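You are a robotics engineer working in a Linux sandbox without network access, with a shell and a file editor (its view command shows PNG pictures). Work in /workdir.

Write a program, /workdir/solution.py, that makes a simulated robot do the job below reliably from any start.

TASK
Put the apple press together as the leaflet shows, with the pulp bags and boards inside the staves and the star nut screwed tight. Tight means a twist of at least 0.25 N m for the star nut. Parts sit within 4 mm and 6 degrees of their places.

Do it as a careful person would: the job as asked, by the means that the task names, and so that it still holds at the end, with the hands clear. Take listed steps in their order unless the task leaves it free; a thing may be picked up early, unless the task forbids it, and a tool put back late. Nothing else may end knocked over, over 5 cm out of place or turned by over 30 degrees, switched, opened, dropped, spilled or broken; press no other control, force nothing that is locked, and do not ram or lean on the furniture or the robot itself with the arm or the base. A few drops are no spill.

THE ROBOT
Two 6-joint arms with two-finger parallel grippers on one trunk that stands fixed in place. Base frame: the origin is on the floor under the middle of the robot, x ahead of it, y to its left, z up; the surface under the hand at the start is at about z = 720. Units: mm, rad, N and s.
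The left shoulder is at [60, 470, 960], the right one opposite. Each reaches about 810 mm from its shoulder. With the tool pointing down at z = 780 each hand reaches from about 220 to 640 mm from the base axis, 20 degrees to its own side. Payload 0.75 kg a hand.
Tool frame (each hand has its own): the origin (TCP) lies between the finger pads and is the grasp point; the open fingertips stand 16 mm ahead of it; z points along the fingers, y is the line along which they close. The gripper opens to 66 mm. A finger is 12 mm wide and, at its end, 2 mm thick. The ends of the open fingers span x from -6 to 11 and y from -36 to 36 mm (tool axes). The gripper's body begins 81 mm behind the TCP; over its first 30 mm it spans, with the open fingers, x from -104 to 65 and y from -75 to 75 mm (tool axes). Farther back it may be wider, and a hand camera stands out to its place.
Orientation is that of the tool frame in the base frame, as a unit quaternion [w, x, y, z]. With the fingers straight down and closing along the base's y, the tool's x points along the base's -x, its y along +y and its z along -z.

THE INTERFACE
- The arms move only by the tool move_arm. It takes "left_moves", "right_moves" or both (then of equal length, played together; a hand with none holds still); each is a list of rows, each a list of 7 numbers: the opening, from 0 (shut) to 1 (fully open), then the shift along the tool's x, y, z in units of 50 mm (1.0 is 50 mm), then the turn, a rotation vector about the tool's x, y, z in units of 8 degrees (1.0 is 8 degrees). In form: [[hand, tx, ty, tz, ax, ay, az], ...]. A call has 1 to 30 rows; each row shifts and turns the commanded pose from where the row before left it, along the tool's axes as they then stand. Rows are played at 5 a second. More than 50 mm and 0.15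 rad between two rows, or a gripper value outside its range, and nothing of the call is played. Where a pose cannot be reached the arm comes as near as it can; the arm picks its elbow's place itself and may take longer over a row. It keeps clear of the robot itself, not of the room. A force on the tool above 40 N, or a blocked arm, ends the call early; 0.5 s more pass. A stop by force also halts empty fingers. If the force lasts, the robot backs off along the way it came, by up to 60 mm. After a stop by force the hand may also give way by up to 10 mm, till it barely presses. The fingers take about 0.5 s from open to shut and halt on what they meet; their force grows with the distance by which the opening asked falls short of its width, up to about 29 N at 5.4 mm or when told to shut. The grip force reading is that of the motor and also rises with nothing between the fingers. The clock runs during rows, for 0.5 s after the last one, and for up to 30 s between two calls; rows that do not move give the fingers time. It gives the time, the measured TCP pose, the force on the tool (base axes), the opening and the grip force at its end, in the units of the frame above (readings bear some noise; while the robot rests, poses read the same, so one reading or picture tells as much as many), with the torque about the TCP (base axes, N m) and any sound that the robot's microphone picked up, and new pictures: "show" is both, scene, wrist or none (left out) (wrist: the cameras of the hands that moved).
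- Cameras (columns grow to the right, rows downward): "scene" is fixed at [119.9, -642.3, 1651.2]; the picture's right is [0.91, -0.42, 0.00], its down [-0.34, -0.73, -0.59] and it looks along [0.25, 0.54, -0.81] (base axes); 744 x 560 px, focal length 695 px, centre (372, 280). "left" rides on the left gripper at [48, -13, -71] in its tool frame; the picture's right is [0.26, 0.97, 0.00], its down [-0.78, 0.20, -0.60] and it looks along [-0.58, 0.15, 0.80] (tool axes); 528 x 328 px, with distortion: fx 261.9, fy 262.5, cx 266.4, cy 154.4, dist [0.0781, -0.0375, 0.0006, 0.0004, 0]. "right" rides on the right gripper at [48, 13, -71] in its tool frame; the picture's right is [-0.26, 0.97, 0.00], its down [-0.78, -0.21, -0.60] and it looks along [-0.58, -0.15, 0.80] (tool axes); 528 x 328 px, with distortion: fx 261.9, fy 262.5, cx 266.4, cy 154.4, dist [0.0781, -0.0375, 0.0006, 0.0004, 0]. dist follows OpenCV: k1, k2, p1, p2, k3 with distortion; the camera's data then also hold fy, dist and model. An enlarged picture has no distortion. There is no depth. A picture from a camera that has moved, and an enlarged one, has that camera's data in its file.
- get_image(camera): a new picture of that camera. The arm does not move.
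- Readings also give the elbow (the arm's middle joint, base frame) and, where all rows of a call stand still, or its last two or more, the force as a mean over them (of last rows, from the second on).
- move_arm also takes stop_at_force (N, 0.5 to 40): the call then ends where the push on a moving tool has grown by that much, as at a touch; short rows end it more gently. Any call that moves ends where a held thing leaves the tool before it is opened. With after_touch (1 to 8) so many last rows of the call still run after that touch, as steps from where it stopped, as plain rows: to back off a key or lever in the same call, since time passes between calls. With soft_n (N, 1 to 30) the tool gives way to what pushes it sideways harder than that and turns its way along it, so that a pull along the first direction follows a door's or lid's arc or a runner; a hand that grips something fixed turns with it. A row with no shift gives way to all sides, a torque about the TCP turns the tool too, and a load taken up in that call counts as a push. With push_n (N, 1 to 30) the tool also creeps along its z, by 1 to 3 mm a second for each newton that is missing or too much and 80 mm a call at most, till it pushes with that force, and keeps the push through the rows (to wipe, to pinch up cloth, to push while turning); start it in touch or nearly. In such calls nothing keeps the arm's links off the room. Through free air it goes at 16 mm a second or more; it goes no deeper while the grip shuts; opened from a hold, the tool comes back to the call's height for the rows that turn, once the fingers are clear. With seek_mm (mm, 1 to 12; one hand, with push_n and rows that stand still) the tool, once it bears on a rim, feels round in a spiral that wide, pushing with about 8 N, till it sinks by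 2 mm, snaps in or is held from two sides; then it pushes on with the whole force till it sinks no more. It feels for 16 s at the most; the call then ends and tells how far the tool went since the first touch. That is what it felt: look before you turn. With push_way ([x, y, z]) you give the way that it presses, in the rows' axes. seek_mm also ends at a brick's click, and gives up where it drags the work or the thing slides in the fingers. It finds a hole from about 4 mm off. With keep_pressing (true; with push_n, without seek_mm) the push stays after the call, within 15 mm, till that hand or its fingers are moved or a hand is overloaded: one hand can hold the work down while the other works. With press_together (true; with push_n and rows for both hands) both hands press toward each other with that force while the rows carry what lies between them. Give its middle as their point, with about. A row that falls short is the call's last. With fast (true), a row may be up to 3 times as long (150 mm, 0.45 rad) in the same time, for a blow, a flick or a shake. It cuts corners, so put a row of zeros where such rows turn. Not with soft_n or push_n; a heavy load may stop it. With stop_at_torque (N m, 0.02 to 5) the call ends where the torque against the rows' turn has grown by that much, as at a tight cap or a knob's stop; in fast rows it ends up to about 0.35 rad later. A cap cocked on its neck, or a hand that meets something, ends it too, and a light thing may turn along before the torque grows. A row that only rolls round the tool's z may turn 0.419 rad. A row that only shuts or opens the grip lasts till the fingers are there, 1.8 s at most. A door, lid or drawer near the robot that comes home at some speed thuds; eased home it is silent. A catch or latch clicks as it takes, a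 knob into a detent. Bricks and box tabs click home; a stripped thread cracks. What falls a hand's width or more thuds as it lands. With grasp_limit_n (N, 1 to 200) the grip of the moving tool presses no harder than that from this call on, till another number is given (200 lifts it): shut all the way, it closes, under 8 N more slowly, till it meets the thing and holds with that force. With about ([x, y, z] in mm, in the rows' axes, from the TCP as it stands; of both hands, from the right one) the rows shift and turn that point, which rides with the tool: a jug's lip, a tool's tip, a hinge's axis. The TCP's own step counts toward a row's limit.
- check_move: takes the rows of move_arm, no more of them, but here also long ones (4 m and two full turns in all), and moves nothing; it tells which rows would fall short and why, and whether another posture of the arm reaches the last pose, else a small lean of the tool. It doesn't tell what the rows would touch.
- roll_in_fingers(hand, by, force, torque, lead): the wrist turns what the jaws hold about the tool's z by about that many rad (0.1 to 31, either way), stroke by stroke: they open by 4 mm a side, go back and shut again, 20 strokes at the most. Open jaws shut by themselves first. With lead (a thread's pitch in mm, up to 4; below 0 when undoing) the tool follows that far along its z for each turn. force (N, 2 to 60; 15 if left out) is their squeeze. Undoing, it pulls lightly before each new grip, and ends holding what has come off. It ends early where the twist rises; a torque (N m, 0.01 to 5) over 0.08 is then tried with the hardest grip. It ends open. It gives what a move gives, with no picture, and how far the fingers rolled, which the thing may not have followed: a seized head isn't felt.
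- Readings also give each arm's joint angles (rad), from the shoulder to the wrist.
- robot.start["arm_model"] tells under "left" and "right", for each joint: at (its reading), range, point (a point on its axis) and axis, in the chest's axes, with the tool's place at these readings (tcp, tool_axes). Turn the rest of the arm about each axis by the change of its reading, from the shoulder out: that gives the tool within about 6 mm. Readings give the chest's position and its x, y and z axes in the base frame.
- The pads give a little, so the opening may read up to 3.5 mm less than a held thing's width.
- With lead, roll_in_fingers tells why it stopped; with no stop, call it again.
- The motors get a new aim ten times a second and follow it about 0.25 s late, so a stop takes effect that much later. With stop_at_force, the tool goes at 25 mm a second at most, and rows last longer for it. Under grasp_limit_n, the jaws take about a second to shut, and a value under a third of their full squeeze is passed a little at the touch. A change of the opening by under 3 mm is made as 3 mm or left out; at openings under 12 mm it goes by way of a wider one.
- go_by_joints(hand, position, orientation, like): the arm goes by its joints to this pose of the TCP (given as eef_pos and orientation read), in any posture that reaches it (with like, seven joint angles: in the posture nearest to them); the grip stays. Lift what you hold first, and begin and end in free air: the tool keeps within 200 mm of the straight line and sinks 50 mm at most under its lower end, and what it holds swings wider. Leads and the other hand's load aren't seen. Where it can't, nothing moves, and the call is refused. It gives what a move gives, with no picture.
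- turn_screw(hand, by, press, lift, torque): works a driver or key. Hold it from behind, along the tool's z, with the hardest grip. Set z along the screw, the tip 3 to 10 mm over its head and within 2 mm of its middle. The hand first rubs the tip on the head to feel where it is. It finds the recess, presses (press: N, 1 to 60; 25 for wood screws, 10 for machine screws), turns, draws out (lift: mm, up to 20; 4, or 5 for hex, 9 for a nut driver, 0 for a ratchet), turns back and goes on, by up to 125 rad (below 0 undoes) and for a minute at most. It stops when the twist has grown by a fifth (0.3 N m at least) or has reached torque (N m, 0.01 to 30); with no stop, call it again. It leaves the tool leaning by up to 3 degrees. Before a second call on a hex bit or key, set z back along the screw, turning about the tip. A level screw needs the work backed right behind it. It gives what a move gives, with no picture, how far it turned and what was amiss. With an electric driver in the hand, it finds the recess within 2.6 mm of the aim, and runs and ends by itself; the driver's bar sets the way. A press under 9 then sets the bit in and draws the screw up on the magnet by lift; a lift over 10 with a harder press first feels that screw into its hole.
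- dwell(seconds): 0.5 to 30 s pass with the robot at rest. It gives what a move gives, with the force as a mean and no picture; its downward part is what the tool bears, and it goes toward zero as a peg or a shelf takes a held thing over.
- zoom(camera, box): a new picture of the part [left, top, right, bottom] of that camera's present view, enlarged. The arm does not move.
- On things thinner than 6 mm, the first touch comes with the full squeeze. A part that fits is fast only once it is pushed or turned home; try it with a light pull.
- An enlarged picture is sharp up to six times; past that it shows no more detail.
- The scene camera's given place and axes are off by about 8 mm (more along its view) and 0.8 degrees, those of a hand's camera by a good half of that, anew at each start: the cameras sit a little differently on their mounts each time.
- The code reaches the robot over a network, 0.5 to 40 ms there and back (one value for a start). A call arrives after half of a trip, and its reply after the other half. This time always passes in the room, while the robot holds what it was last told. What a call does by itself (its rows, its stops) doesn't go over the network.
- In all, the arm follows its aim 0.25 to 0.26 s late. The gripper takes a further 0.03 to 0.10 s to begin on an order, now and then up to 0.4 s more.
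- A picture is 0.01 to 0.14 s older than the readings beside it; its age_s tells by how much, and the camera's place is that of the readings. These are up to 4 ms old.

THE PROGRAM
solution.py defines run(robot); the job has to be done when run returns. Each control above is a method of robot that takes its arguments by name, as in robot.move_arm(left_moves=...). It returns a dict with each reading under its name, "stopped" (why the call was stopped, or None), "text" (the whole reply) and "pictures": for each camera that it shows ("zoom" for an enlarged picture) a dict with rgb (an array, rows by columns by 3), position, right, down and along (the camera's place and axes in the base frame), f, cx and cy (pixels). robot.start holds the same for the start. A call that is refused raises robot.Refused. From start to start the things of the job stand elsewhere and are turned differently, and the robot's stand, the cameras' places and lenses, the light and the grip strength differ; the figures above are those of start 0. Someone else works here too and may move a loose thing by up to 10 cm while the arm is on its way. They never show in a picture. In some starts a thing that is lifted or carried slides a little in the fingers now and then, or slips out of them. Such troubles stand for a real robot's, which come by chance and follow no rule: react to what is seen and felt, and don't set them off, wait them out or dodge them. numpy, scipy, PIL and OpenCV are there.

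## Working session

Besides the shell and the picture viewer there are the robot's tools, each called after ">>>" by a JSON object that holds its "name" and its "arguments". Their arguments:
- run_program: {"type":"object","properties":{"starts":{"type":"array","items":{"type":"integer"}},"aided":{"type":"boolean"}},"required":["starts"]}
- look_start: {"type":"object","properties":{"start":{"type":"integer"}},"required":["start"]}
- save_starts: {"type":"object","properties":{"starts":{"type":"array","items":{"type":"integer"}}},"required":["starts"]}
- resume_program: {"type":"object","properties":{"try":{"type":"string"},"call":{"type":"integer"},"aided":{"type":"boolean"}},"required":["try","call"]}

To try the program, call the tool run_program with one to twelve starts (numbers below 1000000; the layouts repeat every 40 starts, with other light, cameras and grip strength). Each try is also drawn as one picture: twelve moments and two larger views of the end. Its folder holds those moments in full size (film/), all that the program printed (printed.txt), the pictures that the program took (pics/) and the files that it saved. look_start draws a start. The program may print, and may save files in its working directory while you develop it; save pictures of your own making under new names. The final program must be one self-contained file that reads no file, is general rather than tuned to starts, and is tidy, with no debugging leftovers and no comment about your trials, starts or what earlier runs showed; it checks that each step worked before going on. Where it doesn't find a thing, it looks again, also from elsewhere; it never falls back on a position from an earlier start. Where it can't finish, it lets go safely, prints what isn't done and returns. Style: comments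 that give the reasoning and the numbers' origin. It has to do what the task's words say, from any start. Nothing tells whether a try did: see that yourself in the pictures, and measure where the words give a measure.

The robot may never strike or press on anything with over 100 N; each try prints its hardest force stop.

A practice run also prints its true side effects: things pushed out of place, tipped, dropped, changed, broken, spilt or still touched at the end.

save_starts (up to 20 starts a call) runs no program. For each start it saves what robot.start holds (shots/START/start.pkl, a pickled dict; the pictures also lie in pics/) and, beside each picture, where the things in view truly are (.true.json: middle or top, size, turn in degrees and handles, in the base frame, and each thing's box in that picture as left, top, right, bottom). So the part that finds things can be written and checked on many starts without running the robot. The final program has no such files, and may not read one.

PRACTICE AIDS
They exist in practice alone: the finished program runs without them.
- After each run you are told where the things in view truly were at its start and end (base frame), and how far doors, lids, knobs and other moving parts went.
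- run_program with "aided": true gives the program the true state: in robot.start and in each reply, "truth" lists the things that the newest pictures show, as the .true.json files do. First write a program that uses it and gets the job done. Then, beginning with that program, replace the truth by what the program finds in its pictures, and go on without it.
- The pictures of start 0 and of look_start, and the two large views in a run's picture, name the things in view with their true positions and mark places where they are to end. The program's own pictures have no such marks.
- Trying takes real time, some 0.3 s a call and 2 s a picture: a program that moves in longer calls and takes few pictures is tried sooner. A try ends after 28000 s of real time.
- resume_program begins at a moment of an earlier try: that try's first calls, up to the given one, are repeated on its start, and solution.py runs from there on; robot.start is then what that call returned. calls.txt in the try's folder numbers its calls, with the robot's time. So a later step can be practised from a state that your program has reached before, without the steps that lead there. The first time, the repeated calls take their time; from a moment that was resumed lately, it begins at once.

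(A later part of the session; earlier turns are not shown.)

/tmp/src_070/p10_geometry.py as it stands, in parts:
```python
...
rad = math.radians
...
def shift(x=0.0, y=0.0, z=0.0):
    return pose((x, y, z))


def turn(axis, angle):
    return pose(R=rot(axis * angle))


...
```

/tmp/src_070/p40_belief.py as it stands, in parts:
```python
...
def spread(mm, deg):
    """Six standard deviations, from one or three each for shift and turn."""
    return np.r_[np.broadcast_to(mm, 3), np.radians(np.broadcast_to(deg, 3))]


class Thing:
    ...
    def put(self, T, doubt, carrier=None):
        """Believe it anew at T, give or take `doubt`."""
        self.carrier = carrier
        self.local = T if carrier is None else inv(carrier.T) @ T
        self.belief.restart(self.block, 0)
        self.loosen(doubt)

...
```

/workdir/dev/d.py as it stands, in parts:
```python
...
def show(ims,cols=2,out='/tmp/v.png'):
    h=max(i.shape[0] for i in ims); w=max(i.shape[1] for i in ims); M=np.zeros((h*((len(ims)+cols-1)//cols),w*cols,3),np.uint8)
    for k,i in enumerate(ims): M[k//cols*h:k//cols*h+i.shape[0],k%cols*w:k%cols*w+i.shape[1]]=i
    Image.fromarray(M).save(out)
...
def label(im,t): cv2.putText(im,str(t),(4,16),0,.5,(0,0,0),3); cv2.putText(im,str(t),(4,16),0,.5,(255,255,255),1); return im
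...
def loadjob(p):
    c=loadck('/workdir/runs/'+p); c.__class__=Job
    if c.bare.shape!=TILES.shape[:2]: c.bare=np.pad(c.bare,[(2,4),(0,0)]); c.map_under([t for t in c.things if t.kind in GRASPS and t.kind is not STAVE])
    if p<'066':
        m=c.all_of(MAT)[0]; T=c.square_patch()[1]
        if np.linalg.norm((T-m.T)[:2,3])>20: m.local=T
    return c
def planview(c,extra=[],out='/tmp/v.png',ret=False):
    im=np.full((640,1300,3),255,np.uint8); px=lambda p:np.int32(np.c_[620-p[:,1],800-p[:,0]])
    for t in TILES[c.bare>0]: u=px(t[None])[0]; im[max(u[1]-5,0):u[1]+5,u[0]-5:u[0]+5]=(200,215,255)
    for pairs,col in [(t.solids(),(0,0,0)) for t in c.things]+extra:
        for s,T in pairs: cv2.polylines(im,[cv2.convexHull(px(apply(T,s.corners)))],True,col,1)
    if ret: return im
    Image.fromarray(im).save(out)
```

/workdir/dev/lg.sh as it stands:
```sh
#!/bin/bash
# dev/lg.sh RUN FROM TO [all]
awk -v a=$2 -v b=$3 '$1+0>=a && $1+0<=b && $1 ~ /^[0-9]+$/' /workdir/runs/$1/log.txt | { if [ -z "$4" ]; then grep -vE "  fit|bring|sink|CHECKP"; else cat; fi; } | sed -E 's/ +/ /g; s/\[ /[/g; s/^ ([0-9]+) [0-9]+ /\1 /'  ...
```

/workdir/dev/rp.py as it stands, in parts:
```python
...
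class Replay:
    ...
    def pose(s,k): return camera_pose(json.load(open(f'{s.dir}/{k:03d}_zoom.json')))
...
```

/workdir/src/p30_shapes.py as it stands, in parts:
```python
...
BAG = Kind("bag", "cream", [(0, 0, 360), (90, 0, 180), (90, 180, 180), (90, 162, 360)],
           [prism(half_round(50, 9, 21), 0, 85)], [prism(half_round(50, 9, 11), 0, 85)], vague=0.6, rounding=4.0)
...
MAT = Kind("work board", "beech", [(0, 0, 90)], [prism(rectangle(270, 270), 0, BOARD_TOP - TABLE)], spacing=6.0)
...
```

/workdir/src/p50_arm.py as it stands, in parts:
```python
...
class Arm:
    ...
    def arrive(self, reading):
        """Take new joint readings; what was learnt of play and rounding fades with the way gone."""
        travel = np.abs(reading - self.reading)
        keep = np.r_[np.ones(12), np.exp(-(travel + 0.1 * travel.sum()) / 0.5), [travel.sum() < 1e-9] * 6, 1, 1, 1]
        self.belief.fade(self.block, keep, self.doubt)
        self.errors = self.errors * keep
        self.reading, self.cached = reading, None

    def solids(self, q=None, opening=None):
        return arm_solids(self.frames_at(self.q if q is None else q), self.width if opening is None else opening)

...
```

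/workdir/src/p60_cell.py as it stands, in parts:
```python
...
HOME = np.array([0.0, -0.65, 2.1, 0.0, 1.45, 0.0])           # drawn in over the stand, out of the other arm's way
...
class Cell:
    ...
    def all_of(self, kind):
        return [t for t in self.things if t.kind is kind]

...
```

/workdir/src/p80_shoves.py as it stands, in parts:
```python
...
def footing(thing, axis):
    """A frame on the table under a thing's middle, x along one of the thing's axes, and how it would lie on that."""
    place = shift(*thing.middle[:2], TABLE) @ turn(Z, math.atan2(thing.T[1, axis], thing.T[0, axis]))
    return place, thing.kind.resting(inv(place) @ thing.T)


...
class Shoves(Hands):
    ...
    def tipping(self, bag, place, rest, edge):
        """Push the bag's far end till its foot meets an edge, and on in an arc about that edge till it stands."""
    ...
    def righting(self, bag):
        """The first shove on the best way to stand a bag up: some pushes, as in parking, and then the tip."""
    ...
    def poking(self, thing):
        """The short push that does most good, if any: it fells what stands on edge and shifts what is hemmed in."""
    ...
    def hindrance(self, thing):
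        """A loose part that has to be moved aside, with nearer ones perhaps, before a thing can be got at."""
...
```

```bash
cd /workdir; dev/lg.sh 075_start43 860 1200 | grep -v "wind -1\|wind 4 " | tail -50 | cut -c1-170; for s in 40 41 43 44 45 48 49; do echo $s; grep "wind 4" runs/075_start$s/log.txt | tail -4 | sed -E 's/ +/ /g' | cut -c1-100; done
```

```text
861 wind 60 got 60.3 F [-10.5 8.1 0.3] T [0.03 -0.45 0.1 ] w 49.10 []
863 wind -60 got -59.7 F [-6.5 8.6 -1.3] T [-0.16 -0.05 -0.02] w 66.00 []
866 follow_nut 5.95 yaw -35.41 lean 0.21 pan [478.25 25.24] -93.90
868 wind 60 got 60.4 F [-10. 8.8 0. ] T [-0.22 -0.36 0.08] w 49.10 []
870 wind -60 got -60.0 F [-6.4 8.4 -1.8] T [-0.14 -0.08 -0.04] w 66.00 []
873 follow_nut 5.38 yaw -36.59 lean 0.19 pan [478.25 25.24] -93.90
875 wind 60 got 59.8 F [-10.8 8.7 0. ] T [-0.2 -0.14 0.09] w 49.10 []
877 wind -60 got -59.8 F [-6.9 7.8 -1.1] T [-0.18 -0.08 -0.03] w 66.00 []
880 follow_nut 5.09 yaw -37.41 lean 0.22 pan [478.24 25.23] -93.90
882 wind 60 got 60.0 F [-9.2 8.8 0.2] T [0.04 -0.25 0.1 ] w 49.10 []
884 wind -60 got -60.3 F [-5. 5.9 -1.5] T [-0.15 -0.07 -0.02] w 66.00 []
887 follow_nut 4.76 yaw -37.88 lean 0.12 pan [478.24 25.23] -93.90
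889 wind 60 got 60.0 F [-10.4 8.6 0.1] T [-0.23 -0.21 0.1 ] w 49.10 []
891 wind -60 got -60.0 F [-2.8 2.7 0.4] T [-0.13 -0.03 -0.02] w 66.00 []
894 follow_nut 4.28 yaw -38.42 lean 0.26 pan [478.25 25.23] -93.90
896 wind 60 got 59.9 F [-8.2 6.2 0.4] T [-0.06 -0.04 0.11] w 49.10 []
898 wind -60 got -60.1 F [-2.6 3.7 1. ] T [0.04 0.09 0.01] w 66.00 []
901 follow_nut 4.40 yaw -38.57 lean 0.08 pan [478.25 25.24] -93.90
903 wind 60 got 60.1 F [-10.3 7.6 0.1] T [-0.05 -0.26 0.09] w 49.10 []
905 wind -60 got -59.7 F [-4.3 5. -0.1] T [-0.14 -0.07 -0.04] w 66.00 []
908 follow_nut 4.10 yaw -39.01 lean 0.12 pan [478.25 25.24] -93.90
910 wind 60 got 59.9 F [-9.3 8.1 0.8] T [-0.25 -0.2 0.1 ] w 49.10 []
912 wind -60 got -60.0 F [-1.9 3. 1.2] T [-0.1 -0.02 0. ] w 66.00 []
915 follow_nut 3.84 yaw -39.36 lean 0.21 pan [478.25 25.25] -93.90
917 wind 60 got 60.0 F [-7.7 5.5 -0.1] T [-0.21 -0.21 0.1 ] w 49.10 []
919 wind -60 got -59.9 F [-2.3 3.1 -0.1] T [-0.16 -0.07 -0.02] w 66.00 []
922 follow_nut 3.61 yaw -39.47 lean 0.27 pan [478.25 25.25] -93.90
924 wind 60 got 60.1 F [-9.6 8.4 -0.1] T [-0.03 -0.33 0.12] w 49.10 []
926 wind -60 got -60.3 F [-1.8 4.3 -0.8] T [-0.09 -0.1 0. ] w 66.00 []
929 follow_nut 3.19 yaw -39.67 lean 0.17 pan [478.25 25.25] -93.90
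931 wind 60 got 60.2 F [-9.7 7.5 -0.1] T [-0.2 -0.39 0.09] w 49.10 []
933 wind -60 got -59.8 F [-2.9 2.8 0.7] T [-0.15 -0.04 0.01] w 66.00 []
936 follow_nut 2.68 yaw -40.43 lean 0.21 pan [478.25 25.26] -93.90
938 wind 60 got 60.3 F [-9.8 8.7 1.2] T [-0.06 -0.34 0.05] w 49.10 []
940 wind -60 got -60.3 F [-5.1 6.9 -0.7] T [-0.12 -0.05 -0.06] w 66.00 []
943 follow_nut 2.66 yaw -41.49 lean 0.05 pan [478.25 25.25] -93.90
945 wind 60 got 60.7 F [-11.3 10.4 0.4] T [-0.18 -0.57 0.06] w 49.10 []
947 wind -60 got -60.2 F [-4.5 5.3 -1.6] T [-0.18 -0.09 -0.01] w 66.00 []
947 let go of nothing, width 66.00
949 screw None
963 follow_nut 2.58 yaw -163.54 lean 0.27 pan [478.27 25.26] -93.90
999 follow_nut 1.64 yaw -163.23 lean 0.46 pan [478.28 25.24] -93.90
1035 0 follow_nut 0.94 yaw -162.86 lean 0.22 pan [478.29 25.23] -93.90
1071 0 follow_nut 0.72 yaw -162.91 lean 0.27 pan [478.3 25.23] -93.90
1107 0 follow_nut 0.42 yaw -162.77 lean 0.42 pan [478.31 25.23] -93.90
1143 0 follow_nut -0.23 yaw -159.74 lean 0.11 pan [478.31 25.23] -93.90
1148 1380 let go of nothing, width 66.00
1150 1383 screw None
40
1037 1349 wind 4 got 3.9 F [14.3 12.1 0.3] T [-0.01 0.65 0.38] w 49.00 []
1038 1350 wind 4 got 3.1 F [13.5 8.9 0. ] T [0.01 0.66 0.5 ] w 49.00 []
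1039 1351 wind 4 got 2.7 F [13.3 8.9 -0.2] T [0.07 0.64 0.64] w 49.00 []
1040 1352 wind 4 got 1.6 F [11.1 8.2 -0.4] T [0.07 0.62 0.8 ] w 49.00 []
41
1345 1804 wind 4 got 3.4 F [ 5.8 -8.5 0.6] T [0.39 0.07 0.3 ] w 49.10 []
1346 1805 wind 4 got 2.6 F [ 3.9 -6.3 -0.2] T [ 0.25 -0.15 0.38] w 49.10 []
1347 1806 wind 4 got 2.6 F [ 5.5 -7.7 1.4] T [ 0.44 -0.08 0.6 ] w 49.10 []
1348 1807 wind 4 got 2.3 F [ 6.9 -7.8 -1.2] T [ 0.43 -0.15 0.71] w 49.30 []
43
1138 1369 wind 4 got 2.6 F [-8.9 5. 0. ] T [-0.17 -0.53 0.8 ] w 49.50 []
1145 1378 wind 4 got 4.1 F [ 10.5 -18.6 -0.4] T [0.61 0. 0.68] w 49.60 []
1146 1378 wind 4 got 2.8 F [ 9.5 -19.6 -0.9] T [ 0.47 -0.02 0.89] w 49.80 []
1147 1379 wind 4 got 1.9 F [ 9.7 -18. -1.9] T [ 0.43 -0.03 1.01] w 50.20 []
44
1036 1334 wind 4 got 1.9 F [-3. -2.7 0.8] T [-0.03 0.11 0.29] w 49.20 []
1037 1335 wind 4 got 0.9 F [-3.4 -3.3 1.5] T [0.04 0.08 0.39] w 49.20 []
1038 1336 wind 4 got -0.1 F [-2.6 -4.3 0.3] T [0.18 0.01 0.56] w 49.20 []
1039 1337 wind 4 got -1.0 F [-3.8 -5. 0.6] T [ 0.12 -0.41 0.72] w 49.20 []
45
 963 1195 wind 4 got 2.9 F [7. 6.7 0.2] T [-0.23 0.19 0.32] w 49.20 []
 964 1196 wind 4 got 1.9 F [ 4.5 3.1 -0.1] T [ 0.22 -0.2 0.34] w 49.20 []
 965 1197 wind 4 got 1.3 F [6.2 2.8 0. ] T [ 0.2 -0.11 0.5 ] w 49.20 []
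 966 1198 wind 4 got 0.4 F [ 6.8 4.2 -0.2] T [-0.07 0. 0.65] w 49.20 []
48
1076 1314 wind 4 got 2.7 F [-4.1 -8.4 -0.4] T [ 0.61 -0.11 0.34] w 49.30 []
1083 1322 wind 4 got 2.3 F [12.4 12. 0.7] T [-0.21 0.52 0.45] w 49.30 []
1084 1323 wind 4 got 1.3 F [12.5 12.4 0.2] T [-0.15 0.5 0.55] w 49.30 []
1085 1324 wind 4 got 0.6 F [13.8 11. 0.4] T [-0.15 0.53 0.7 ] w 49.70 []
49
1104 1339 wind 4 got 2.2 F [ 5.3 -6. 0.2] T [0.84 0.52 0.32] w 49.20 []
1105 1340 wind 4 got 1.4 F [ 4.7 -5.7 3.2] T [0.59 0.51 0.44] w 48.80 []
1106 1341 wind 4 got 0.3 F [ 2.2 -3. 1.2] T [0.59 0.36 0.57] w 48.80 []
1107 1342 wind 4 got -0.7 F [ 3. -4.7 2.4] T [0.59 0.41 0.7 ] w 48.80 []
```

View /workdir/runs/075_start46/film.png

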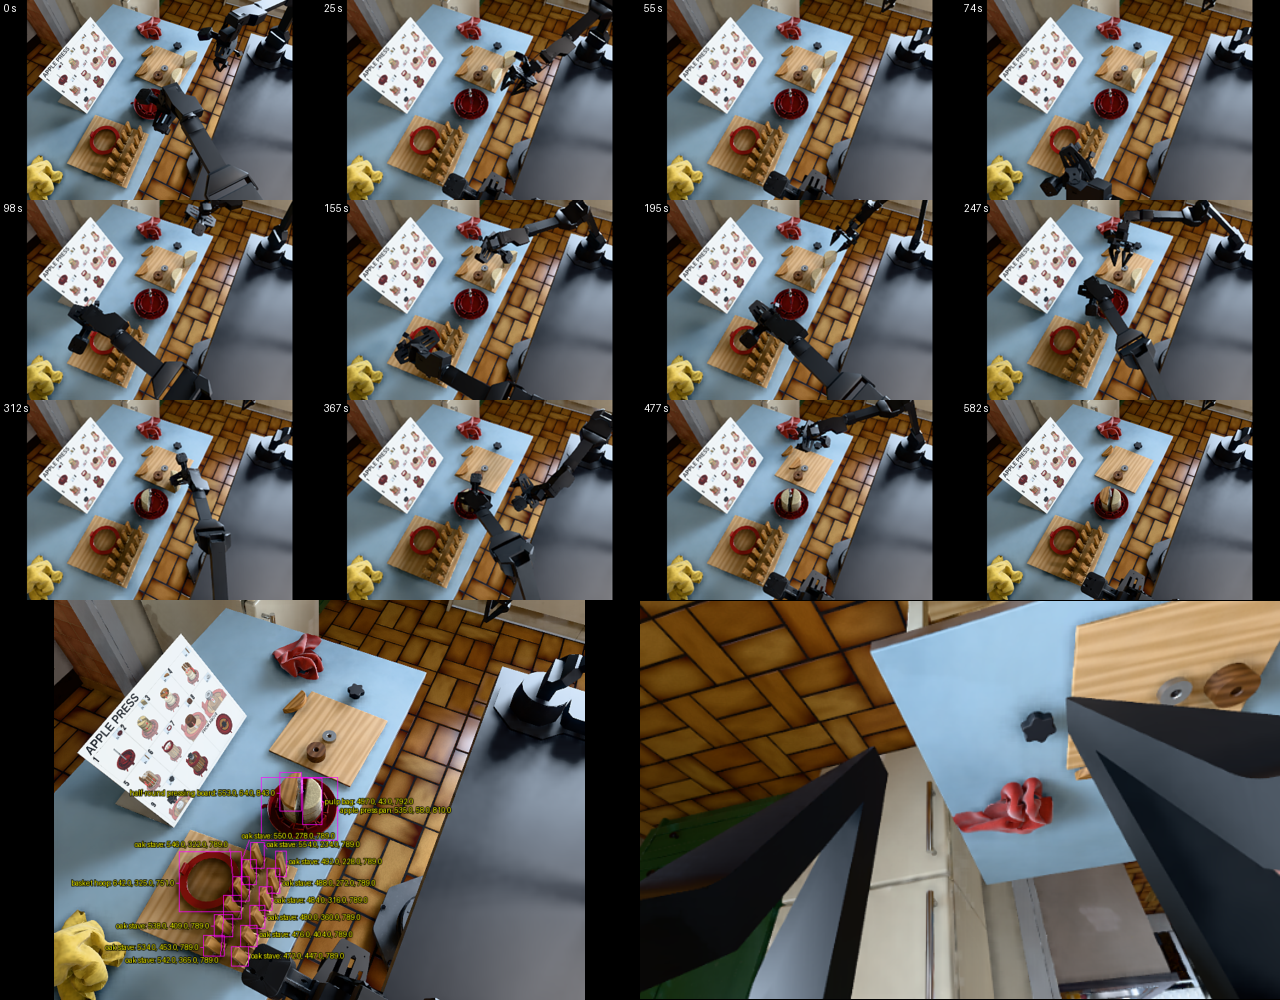

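```bash
cd /workdir; dev/lg.sh 075_start46 203 228 all | cut -c1-200; grep -n "^2[12][0-9] " runs/075_start46/calls.txt | tr '\n' ';'; ls runs/075_start46/dbg | awk -F_ '$1>=215 && $1<=290' | tr '\n' ' ' | cut -c1-1500; ls runs/075_start46/ck* runs/075_start47/ck*; dev/lg.sh 075_start43 780 860 | grep -v "wind" | cut -c1-170
```

```text
203 fit 100 bag slr like 0.54 score 0.73 col 0.76 n 390 surp 2.8 moved [0.21 0.17 -0.45] [0.29 0.12 0.15]
203 plan bag0 left [456.81 -127.75 771.5 ] -> bag0 [522.77 59.71 750.02] cost 2.93 tilt 32 w 37.65 way [-23.64 -7.98 45.03]
210 fit 101 bag slr like 0.54 score 0.74 col 0.76 n 242 surp 2.1 moved [-0.05 -0.29 -0.18] [-0.08 0.01 -0.29]
212 bring (tool axes) [0.45 1.62 0.37] -> [-1.08 0.04 -0.03] 1
213 bring (tool axes) [-0.14 0.16 -0.2 ] -> [-0.14 0.16 -0.2 ] 0
215 take True width 38.50 of 37.65
219 fit 102 pan sr like 0.63 score 0.76 col 0.81 n 1991 surp 2.3 moved [0.05 0.01 0. ] [0. 0.01 0.03]
220 STOP move_arm stopped in row 5 (left hand): the force on the tool passed its limit at 40 N (the readings are from after the stop); the commanded pose is now the measured one
222 plan bag0 left held -> station [459.5 223.68 720. ] cost 0.72 tilt 32 w 39.50 way [0. 0. 36.]
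225 fit 103 pan s like 0.67 score 0.75 col 0.86 n 1299 surp 0.4 moved [0. -0.02 -0. ] [0. -0. 0.01]
228 fit 104 bag lr like 0.58 score 0.76 col 0.93 n 211 surp 3.2 moved [2.78 -7.22 2.42] [-5.9 -1.72 0.8 ]
228 arrive False off [-6.84 1.9 35.97] [0.41 5.83 0.53] grasp off 1.0 mm 6.2 deg
228 deliver False off [-6.84 1.9 35.97] [0.41 5.83 0.53]
228 plan bag0 left held -> bag0 [522.83 59.74 750.06] cost 2.06 tilt 26 w 39.50 way [-23.62 -8. 45.03]
210:210 310.3 s zoom;211:211 311.7 s move_arm;212:212 313.4 s move_arm;213:213 314.8 s move_arm;214:214 316.1 s move_arm;215:215 318.2 s move_arm;216:216 325.2 s move_arm;217:217 330.0 s move_arm;218:218 330.0 s zoom;219:219 330.0 s zoom;220:220 331.8 s move_arm;221:221 332.5 s go_by_joints;222:222 333.6 s move_arm;223:223 341.5 s move_arm;224:224 342.5 s move_arm;225:225 342.5 s zoom;226:226 348.2 s move_arm;227:227 348.2 s zoom;228:228 348.3 s zoom;229:229 350.8 s move_arm;0219_102_pan_r.jpg 0219_102_pan_s.jpg 0225_103_pan_s.jpg 0228_104_bag_l.jpg 0228_104_bag_r.jpg 0231_105_pan_r.jpg 0231_105_pan_s.jpg 0234_106_bag_l.jpg 0234_106_bag_r.jpg 0236_107_pan_l.jpg 0238_108_bag_l.jpg 0238_108_bag_r.jpg 0245_109_bag_l.jpg 0245_109_bag_r.jpg 0248_110_pan_l.jpg 0250_111_bag_l.jpg 0250_111_bag_r.jpg 0256_112_board_r.jpg 0256_112_board_s.jpg 0267_113_board_r.jpg 0267_114_board_r.jpg 0269_115_pan_r.jpg 0271_116_pan_r.jpg 0273_117_pan_r.jpg 0275_118_pan_r.jpg 0277_119_pan_r.jpg 0277_cover00.jpg 0277_cover01.jpg 0277_cover02.jpg 0277_cover03.jpg 0277_cover04.jpg 0283_120_board_r.jpg 0283_121_board_r.jpg 0283_122_board_r.jpg 0283_123_board_r.jpg 0283_124_board_r.jpg 0283_125_board_r.jpg 0283_126_board_r.jpg 0283_127_board_r.jpg 0283_128_board_r.jpg 0283_129_board_r.jpg 0283_130_board_r.jpg 0283_131_board_r.jpg 0283_132_board_r.jpg 0283_133_board_r.jpg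 0283_134_board_r.jpg 0289_135_pan_r.jpg 0290_136_board_r.jpg 0290_136_board_s.jpg 
runs/075_start46/ck_105.pkl
runs/075_start46/ck_172.pkl
runs/075_start46/ck_250.pkl
runs/075_start46/ck_367.pkl
runs/075_start47/ck_109.pkl
781 follow_nut 7.33 yaw -32.96 lean 0.16 pan [478.25 25.29] -93.90
788 LOST nut [478.89 24.72 912.49] 
794 identify 1.51 nut
794 examine True nut at [478.89 24.72 912.49] -> [478.59 24.05 912.87] up [0.01 0. 1. ]
794 FOUND nut [478.59 24.05 912.87] lean 0.61
806 LOST nut [478.68 24.27 912.98] 
812 identify 1.22 nut
812 examine True nut at [478.68 24.27 912.98] -> [478.38 23.32 912.52] up [-0.01 -0. 1. ]
812 FOUND nut [478.38 23.32 912.52] lean 0.31
824 follow_nut 7.99 yaw -32.92 lean 0.26 pan [478.24 25.27] -93.90
831 follow_nut 7.45 yaw -32.59 lean 0.22 pan [478.24 25.28] -93.90
838 follow_nut 6.87 yaw -32.69 lean 0.15 pan [478.24 25.26] -93.90
845 follow_nut 6.69 yaw -33.23 lean 0.06 pan [478.24 25.24] -93.90
852 follow_nut 6.36 yaw -33.52 lean 0.28 pan [478.25 25.24] -93.90
859 follow_nut 5.88 yaw -34.47 lean 0.04 pan [478.25 25.24] -93.90
```

```bash
cd /workdir; cat > /tmp/a.py <<'E'
exec(open('/workdir/dev/d.py').read())
import glob
ims=[]
fs=sorted(glob.glob('/workdir/runs/075_start46/dbg/0283_*'))[-3:]+sorted(glob.glob('/workdir/runs/075_start46/dbg/025[3-9]_*'))[:3]
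for f in fs: ims.append(label(cv2.resize(cv2.imread(f)[...,::-1].copy(),(528,328)),f[-24:]))
show(ims,3)
E
python /tmp/a.py
```

```text
(no output)
```

View /tmp/v.png

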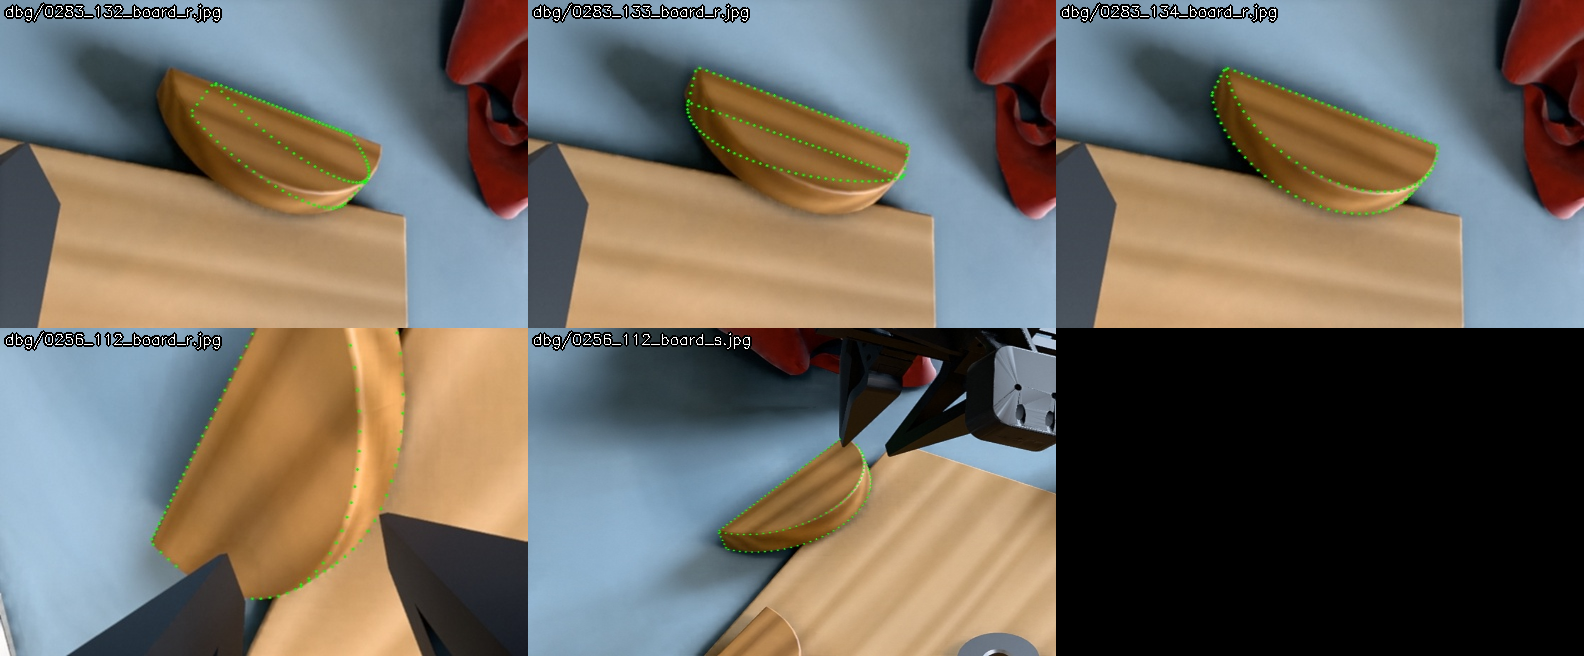

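```bash
cd /workdir; cat dev/rp.py | head -50; ls runs/075_start47/pics | head -8; dev/lg.sh 075_start47 136 150 | tail -22 | cut -c1-200; dev/lg.sh 075_start43 776 812 all | grep -v "wind" | cut -c1-170
```

```text
# offline replay of a run's saved pictures: Replay(run,n).pic(k) gives the calibrated Picture of file number k
exec(open('/workdir/dev/d.py').read())
import os
class Replay:
    def __init__(s,run,n,first=0):
        s.dir=f'/workdir/runs/{run}_start{n}/pics'; r=R0(); r.start=pickle.load(open(f'/workdir/shots/{n}/start.pkl','rb')); s.c=c=Job(r)
        s.mounts=[a.camera.mount.copy() for a in c.arms]; s.scene=c.scene.mount[:3,3].copy()
        s.ks=sorted(int(f.split('_')[0]) for f in os.listdir(s.dir) if f.endswith('zoom.png')); s.last=1
        for a in c.arms: a.arrive(HOME.copy())
        p=s.pic(s.ks[0]); w=[c.weigh(PAN,T,spread((6,6,.3),(.03,.03,8)),[p]) for T in search_level(PAN,[p],WORK_AREA,TABLE,5)]; T=max(w,key=lambda w:w[0])[1]
        c.pan=c.add(PAN,shift(*T[:2,3],TABLE)@turn(Z,heading(T)),PAN_DOUBT); views=[]
        views=[]
        for k in s.ks[1:]:
            if np.linalg.norm(s.pose(k)[:3,3]-s.scene)<5: break
            views.append(k)
        ys=np.array([s.pose(v)[1,3]+300*(s.options(s.pose(v))[1][0]-1*s.options(s.pose(v))[0][0]) for v in views])
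        names=dict(zip(views,(['left']*6+['right']*6)[::1 if ys[:6].mean()>ys[6:].mean() else -1]))
        for v in views: c.sight_pan(s.pic(v,names[v]))
        for o in c.arms+[a.camera for a in c.arms]: c.belief.restart(o.block,np.diag(o.doubt**2))
        c.pan.put(c.pan.T,PAN_DOUBT); good=[]
        for v in views:
            p=s.pic(v,names[v])
            if c.sight_pan(p): good.append(p.freeze())
        c.find_spout(good); c.sight_pan(s.pic(k)); s.rest=[x for x in s.ks if x>k]
    def options(s,T):
        out=[]
        for a,m in zip(s.c.arms,s.mounts):
            q=inverse(a.sign,T@inv(m)); out.append((not(apart(forward(a.sign,q),T@inv(m))[0]<1 and reachable(q,-.05)),0,a,q))
        return out
    def pose(s,k): return camera_pose(json.load(open(f'{s.dir}/{k:03d}_zoom.json')))
    def pic(s,k,name=None,home=True,width=66):
        c=s.c; J=json.load(open(f'{s.dir}/{k:03d}_zoom.json')); J['rgb']=np.array(Image.open(f'{s.dir}/{k:03d}_zoom.png').convert('RGB')); T=camera_pose(J)
        if np.linalg.norm(T[:3,3]-s.scene)<5: cam=c.scene
        else:
            opts=s.options(T); aim=T[:3,3]+T[:3,2]*min((T[2,3]-750)/max(-T[2,2],.2),400)
            _,_,a,q=min(opts,key=lambda o:(o[2].name!=name if name else 0,o[0],o[2] is not c.nearest_arm(aim))); a.arrive(np.round(q/COUNT)*COUNT); a.width=width; cam=a.camera
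            if home: c.other(a).arrive(HOME.copy())
        return Picture(cam,J,c.robot_solids())
    def wide(s,k,width=66,name=None):
        p=s.pic(k,name,width=width); s.c.sight_pan(p); return p.freeze()
000_left.json
000_left.png
000_right.json
000_right.png
000_scene.json
000_scene.png
007_zoom.json
007_zoom.png
136 cover 6
136 candidates bag 0.07 (329,-42) l5 | 0.05 (308,-20) l5 | 0.05 (335,-0) l3 | 0.04 (353,-31) l4
136 candidates bag 0.40 (356,-24) l89 | 0.35 (368,-25) l90 | 0.26 (355,-28) l91 | 0.10 (332,2) l95
136 candidates bag 0.67 (354,-24) l90 | 0.19 (349,-55) l95 | 0.15 (384,-27) l91 | 0.13 (332,10) l95
136 candidates bag 0.61 (352,-24) l91 | 0.20 (355,-50) l95 | 0.16 (332,6) l85 | 0.10 (393,-32) l88
136 blobs bag [array([361., -36., 758.]), array([301., 4., 888.]), array([291., -26., 808.])]
142 identify 1.29 bag
142 examine True bag at [354.08 -23.6 739.39] -> [353.31 -23.51 740.41] up [0. -1. 0.01]
142 FOUND bag [353.31 -23.51 740.41] lean 89.62
142 Traceback (most recent call last):
777 bring (tool axes) [1.43 1.19 0.69] -> [-0.6 0.26 0.04] 1
778 bring (tool axes) [0.32 -1.07 0.85] -> [0.32 -1.07 0.85] 0
781 fit 250 nut slr like 0.28 score 0.72 col 0.11 n 314 surp 2.4 moved [0.2 -0.11 -0.81] [0.01 -0.1 0.18]
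781 fit 251 nut slr like 0.28 score 0.73 col 0.11 n 314 surp 2.2 moved [0.25 -0.22 -0.95] [-0.1 -0.07 0.12]
781 follow_nut 7.33 yaw -32.96 lean 0.16 pan [478.25 25.29] -93.90
788 fit 252 nut slr like 0.28 score 0.72 col 0.11 n 304 surp 1.8 moved [0.17 -0.22 0.27] [0.12 -0.14 0.12]
788 fit 253 nut slr like 0.28 score 0.72 col 0.10 n 305 surp 1.6 moved [0.24 -0.38 0.27] [0.13 -0.18 0.1 ]
788 LOST nut [478.89 24.72 912.49] 
794 fit 254 nut lll like 0.70 score 0.81 col 0.39 n 398 surp 1.3 moved [-0.43 -0.64 0.32] [0.09 0.63 -0.35]
794 fit 255 nut lll like 0.08 score 0.35 col 0.27 n 392 surp 2.1 moved [1.49 -0.08 -1.6 ] [-3.49 0.88 -0.42]
794 fit 256 nut lll like 0.43 score 0.57 col 0.42 n 506 surp 3.5 moved [4.69 -5.7 -5.62] [0.21 0.2 -3.24]
794 fit 257 nut lll like 0.70 score 0.81 col 0.39 n 399 surp 1.4 moved [-0.4 -0.6 0.33] [0.25 0.53 2.74]
794 fit 258 nut lll like 0.70 score 0.81 col 0.39 n 399 surp 1.4 moved [-0.41 -0.63 0.31] [0.21 0.57 -3.26]
794 fit 259 nut lll like 0.35 score 0.55 col 0.42 n 511 surp 3.0 moved [-0.5 -4.25 3.57] [13.12 -3.63 1.99]
794 fit 260 nut lll like 0.07 score 0.38 col 0.20 n 330 surp 1.8 moved [-1.5 -1.12 -0.55] [-0.87 5.58 1.21]
794 fit 261 nut lll like 0.68 score 0.81 col 0.39 n 395 surp 3.9 moved [-0.38 -0.65 9.6 ] [0.13 0.48 -9.22]
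794 fit 262 nut lll like 0.44 score 0.57 col 0.43 n 508 surp 1.5 moved [-0.02 -1. -0.91] [0.2 0.21 -3.25]
794 fit 263 nut lll like 0.44 score 0.57 col 0.43 n 508 surp 1.5 moved [0.01 -0.99 -0.98] [0.09 0.17 2.71]
794 fit 264 nut lll like 0.16 score 0.45 col 0.52 n 332 surp 2.0 moved [2.14 -1.34 -3.34] [0.84 2.02 4.87]
794 fit 265 nut lll like 0.43 score 0.57 col 0.43 n 507 surp 2.5 moved [-0.12 -1.02 3.73] [0.05 0.03 -9.22]
794 fit 266 nut lll like 0.44 score 0.57 col 0.43 n 507 surp 1.5 moved [-0.01 -1.01 -0.96] [0.18 0.07 2.73]
794 fit 267 nut lll like 0.65 score 0.80 col 0.38 n 397 surp 3.5 moved [-3.44 1.59 4.39] [9.58 12.31 -4.7 ]
794 fit 268 nut lll like 0.69 score 0.81 col 0.39 n 399 surp 1.3 moved [-0.03 -0. 0.04] [0.05 0. 0.02]
794 identify 1.51 nut
794 examine True nut at [478.89 24.72 912.49] -> [478.59 24.05 912.87] up [0.01 0. 1. ]
794 FOUND nut [478.59 24.05 912.87] lean 0.61
800 fit 269 nut slr like 0.40 score 0.74 col 0.22 n 403 surp 2.6 moved [0.25 0.27 0.11] [0.21 -0.67 0.28]
800 fit 270 nut slr like 0.39 score 0.74 col 0.22 n 403 surp 2.6 moved [0.23 0.27 0.12] [0.22 -0.67 0.28]
802 bring (tool axes) [1.66 0.58 0.6 ] -> [-0.23 0.8 -0.65] 1
803 bring (tool axes) [0.11 0.12 0.69] -> [0.11 0.12 0.69] 0
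806 fit 271 nut slr like 0.24 score 0.73 col 0.07 n 306 surp 2.8 moved [-0.08 0.1 -0.1 ] [0.07 0.38 0.16]
806 fit 272 nut slr like 0.24 score 0.73 col 0.08 n 307 surp 2.2 moved [-0.37 0.28 -0.09] [-0.06 1.19 0.03]
806 LOST nut [478.68 24.27 912.98] 
812 fit 273 nut lll like 0.44 score 0.79 col 0.20 n 413 surp 1.4 moved [-0.39 -0.94 -0.39] [-0.39 0.45 -0.39]
812 fit 274 nut lll like 0.08 score 0.39 col 0.22 n 337 surp 2.7 moved [-1.15 -0.51 -0.88] [-1.48 -1.47 1.3 ]
812 fit 275 nut lll like 0.07 score 0.36 col 0.25 n 351 surp 1.7 moved [-3.23 -0.52 0.54] [-2.55 -3.88 2.67]
812 fit 276 nut lll like 0.05 score 0.36 col 0.23 n 377 surp 2.1 moved [-2.61 2.84 0.29] [8.53 -2.99 1.03]
812 fit 277 nut lll like 0.08 score 0.39 col 0.27 n 381 surp 2.4 moved [-2.66 -0.86 0.93] [-7.3 4.65 -0.98]
812 fit 278 nut lll like 0.11 score 0.37 col 0.29 n 317 surp 2.3 moved [0.62 -1.52 -3.33] [-9.86 -0.71 -5.55]
812 fit 279 nut lll like 0.05 score 0.36 col 0.25 n 370 surp 1.7 moved [-1.44 1.32 -1.52] [3.43 2.64 -2.5 ]
812 fit 280 nut lll like 0.09 score 0.42 col 0.25 n 296 surp 3.4 moved [-3.21 -2.24 -2.64] [2.23 4.16 -2.17]
812 fit 281 nut lll like 0.09 score 0.39 col 0.20 n 302 surp 2.2 moved [-3.04 -2.53 -1.08] [-1.69 -1.5 0.34]
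812 fit 282 nut lll like 0.08 score 0.40 col 0.21 n 295 surp 2.0 moved [-1.83 -0.84 1.2 ] [-6.24 5.7 1.31]
812 fit 283 nut lll like 0.09 score 0.39 col 0.20 n 320 surp 2.4 moved [0.35 0.22 -1.9 ] [-6. -4.68 3.87]
812 fit 284 nut lll like 0.12 score 0.40 col 0.33 n 442 surp 3.2 moved [-1.87 -6.6 1.16] [-4.5 9.1 1.39]
812 fit 285 nut lll like 0.20 score 0.59 col 0.19 n 411 surp 5.8 moved [3.32 -12.77 1.17] [-0.21 1.24 17.78]
812 fit 286 nut lll like 0.06 score 0.35 col 0.22 n 330 surp 2.1 moved [-1.8 -2.5 -0.4] [-1.68 -1.26 -2.98]
812 fit 287 nut lll like 0.44 score 0.79 col 0.20 n 413 surp 1.4 moved [-0.01 -0.12 -0.06] [-0.03 -0.01 -0.01]
812 identify 1.22 nut
812 examine True nut at [478.68 24.27 912.98] -> [478.38 23.32 912.52] up [-0.01 -0. 1. ]
812 FOUND nut [478.38 23.32 912.52] lean 0.31
```

View /workdir/runs/075_start47/film.png

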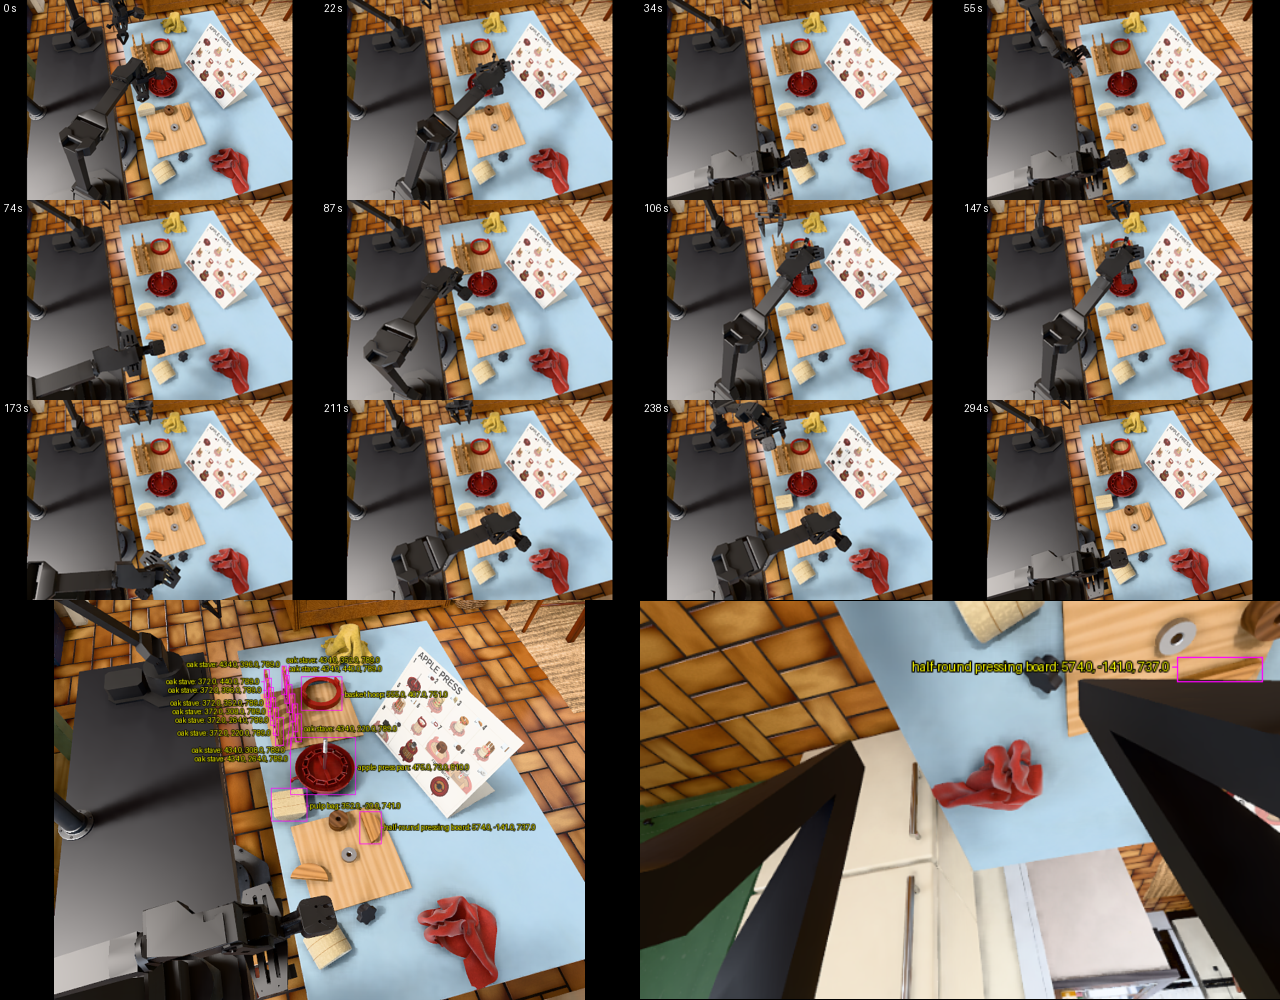

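```bash
cd /workdir; cat > /tmp/s47.py <<'E'
exec(open('/workdir/dev/d.py').read())
c=loadjob('075_start47/ck_109.pkl'); bags=c.all_of(BAG); b=bags[0]
T=turn(X,rad(-90)); T=pose((353.3,-23.5,740.4),(turn(Z,rad(-4))@T)[:3,:3])@shift(*-BAG.mesh.middle); b.put(T,spread(1,1)); print(b.T[2,:3],b.T[:3,2])
for a in c.arms: a.arrive(HOME.copy())
E
cat /tmp/s47.py > /tmp/a.py; cat >> /tmp/a.py <<'E'
quarters = [turn(Z, rad(90 * k)) for k in range(4)]
edges = [footing(*c.all_of(MAT), 0)[0] @ quarter @ shift(-135) for quarter in quarters]
extra=[]
for bag in bags:
    place,rest=footing(bag,2)
    for e in edges:
        g=[y for y in range(-90,91,30) if c.tipping(bag,e@shift(-75,y),rest,e)]; print(bag.middle,e[:2,3],g)
        extra+=[(bag.solids(e@shift(-75,y)@rest),(0,160,0)) for y in g]
    t0=time.time(); print('righting',c.righting(bag),time.time()-t0); t0=time.time(); print('hindrance',getattr(c.hindrance(bag),'kind',None),time.time()-t0); print('poking',c.poking(bag))
planview(c,extra)
E
python /tmp/a.py
```

```text
[ 0. -1.  0.] [0.07 1.   0.  ]
[353.3 -23.5 740.4] [ 348.57 -222.43] []
[353.3 -23.5 740.4] [ 489.1  -351.66] []
[353.3 -23.5 740.4] [ 618.33 -211.13] []
[353.3 -23.5 740.4] [477.8 -81.9] []
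righting None 0.10442471504211426
hindrance None 1.2811028957366943
poking None
[ 364.55 -430.16  740.34] [ 348.57 -222.43] []
[ 364.55 -430.16  740.34] [ 489.1  -351.66] []
[ 364.55 -430.16  740.34] [ 618.33 -211.13] []
[ 364.55 -430.16  740.34] [477.8 -81.9] []
righting None 0.11807966232299805
hindrance None 0.9754195213317871
poking None
```

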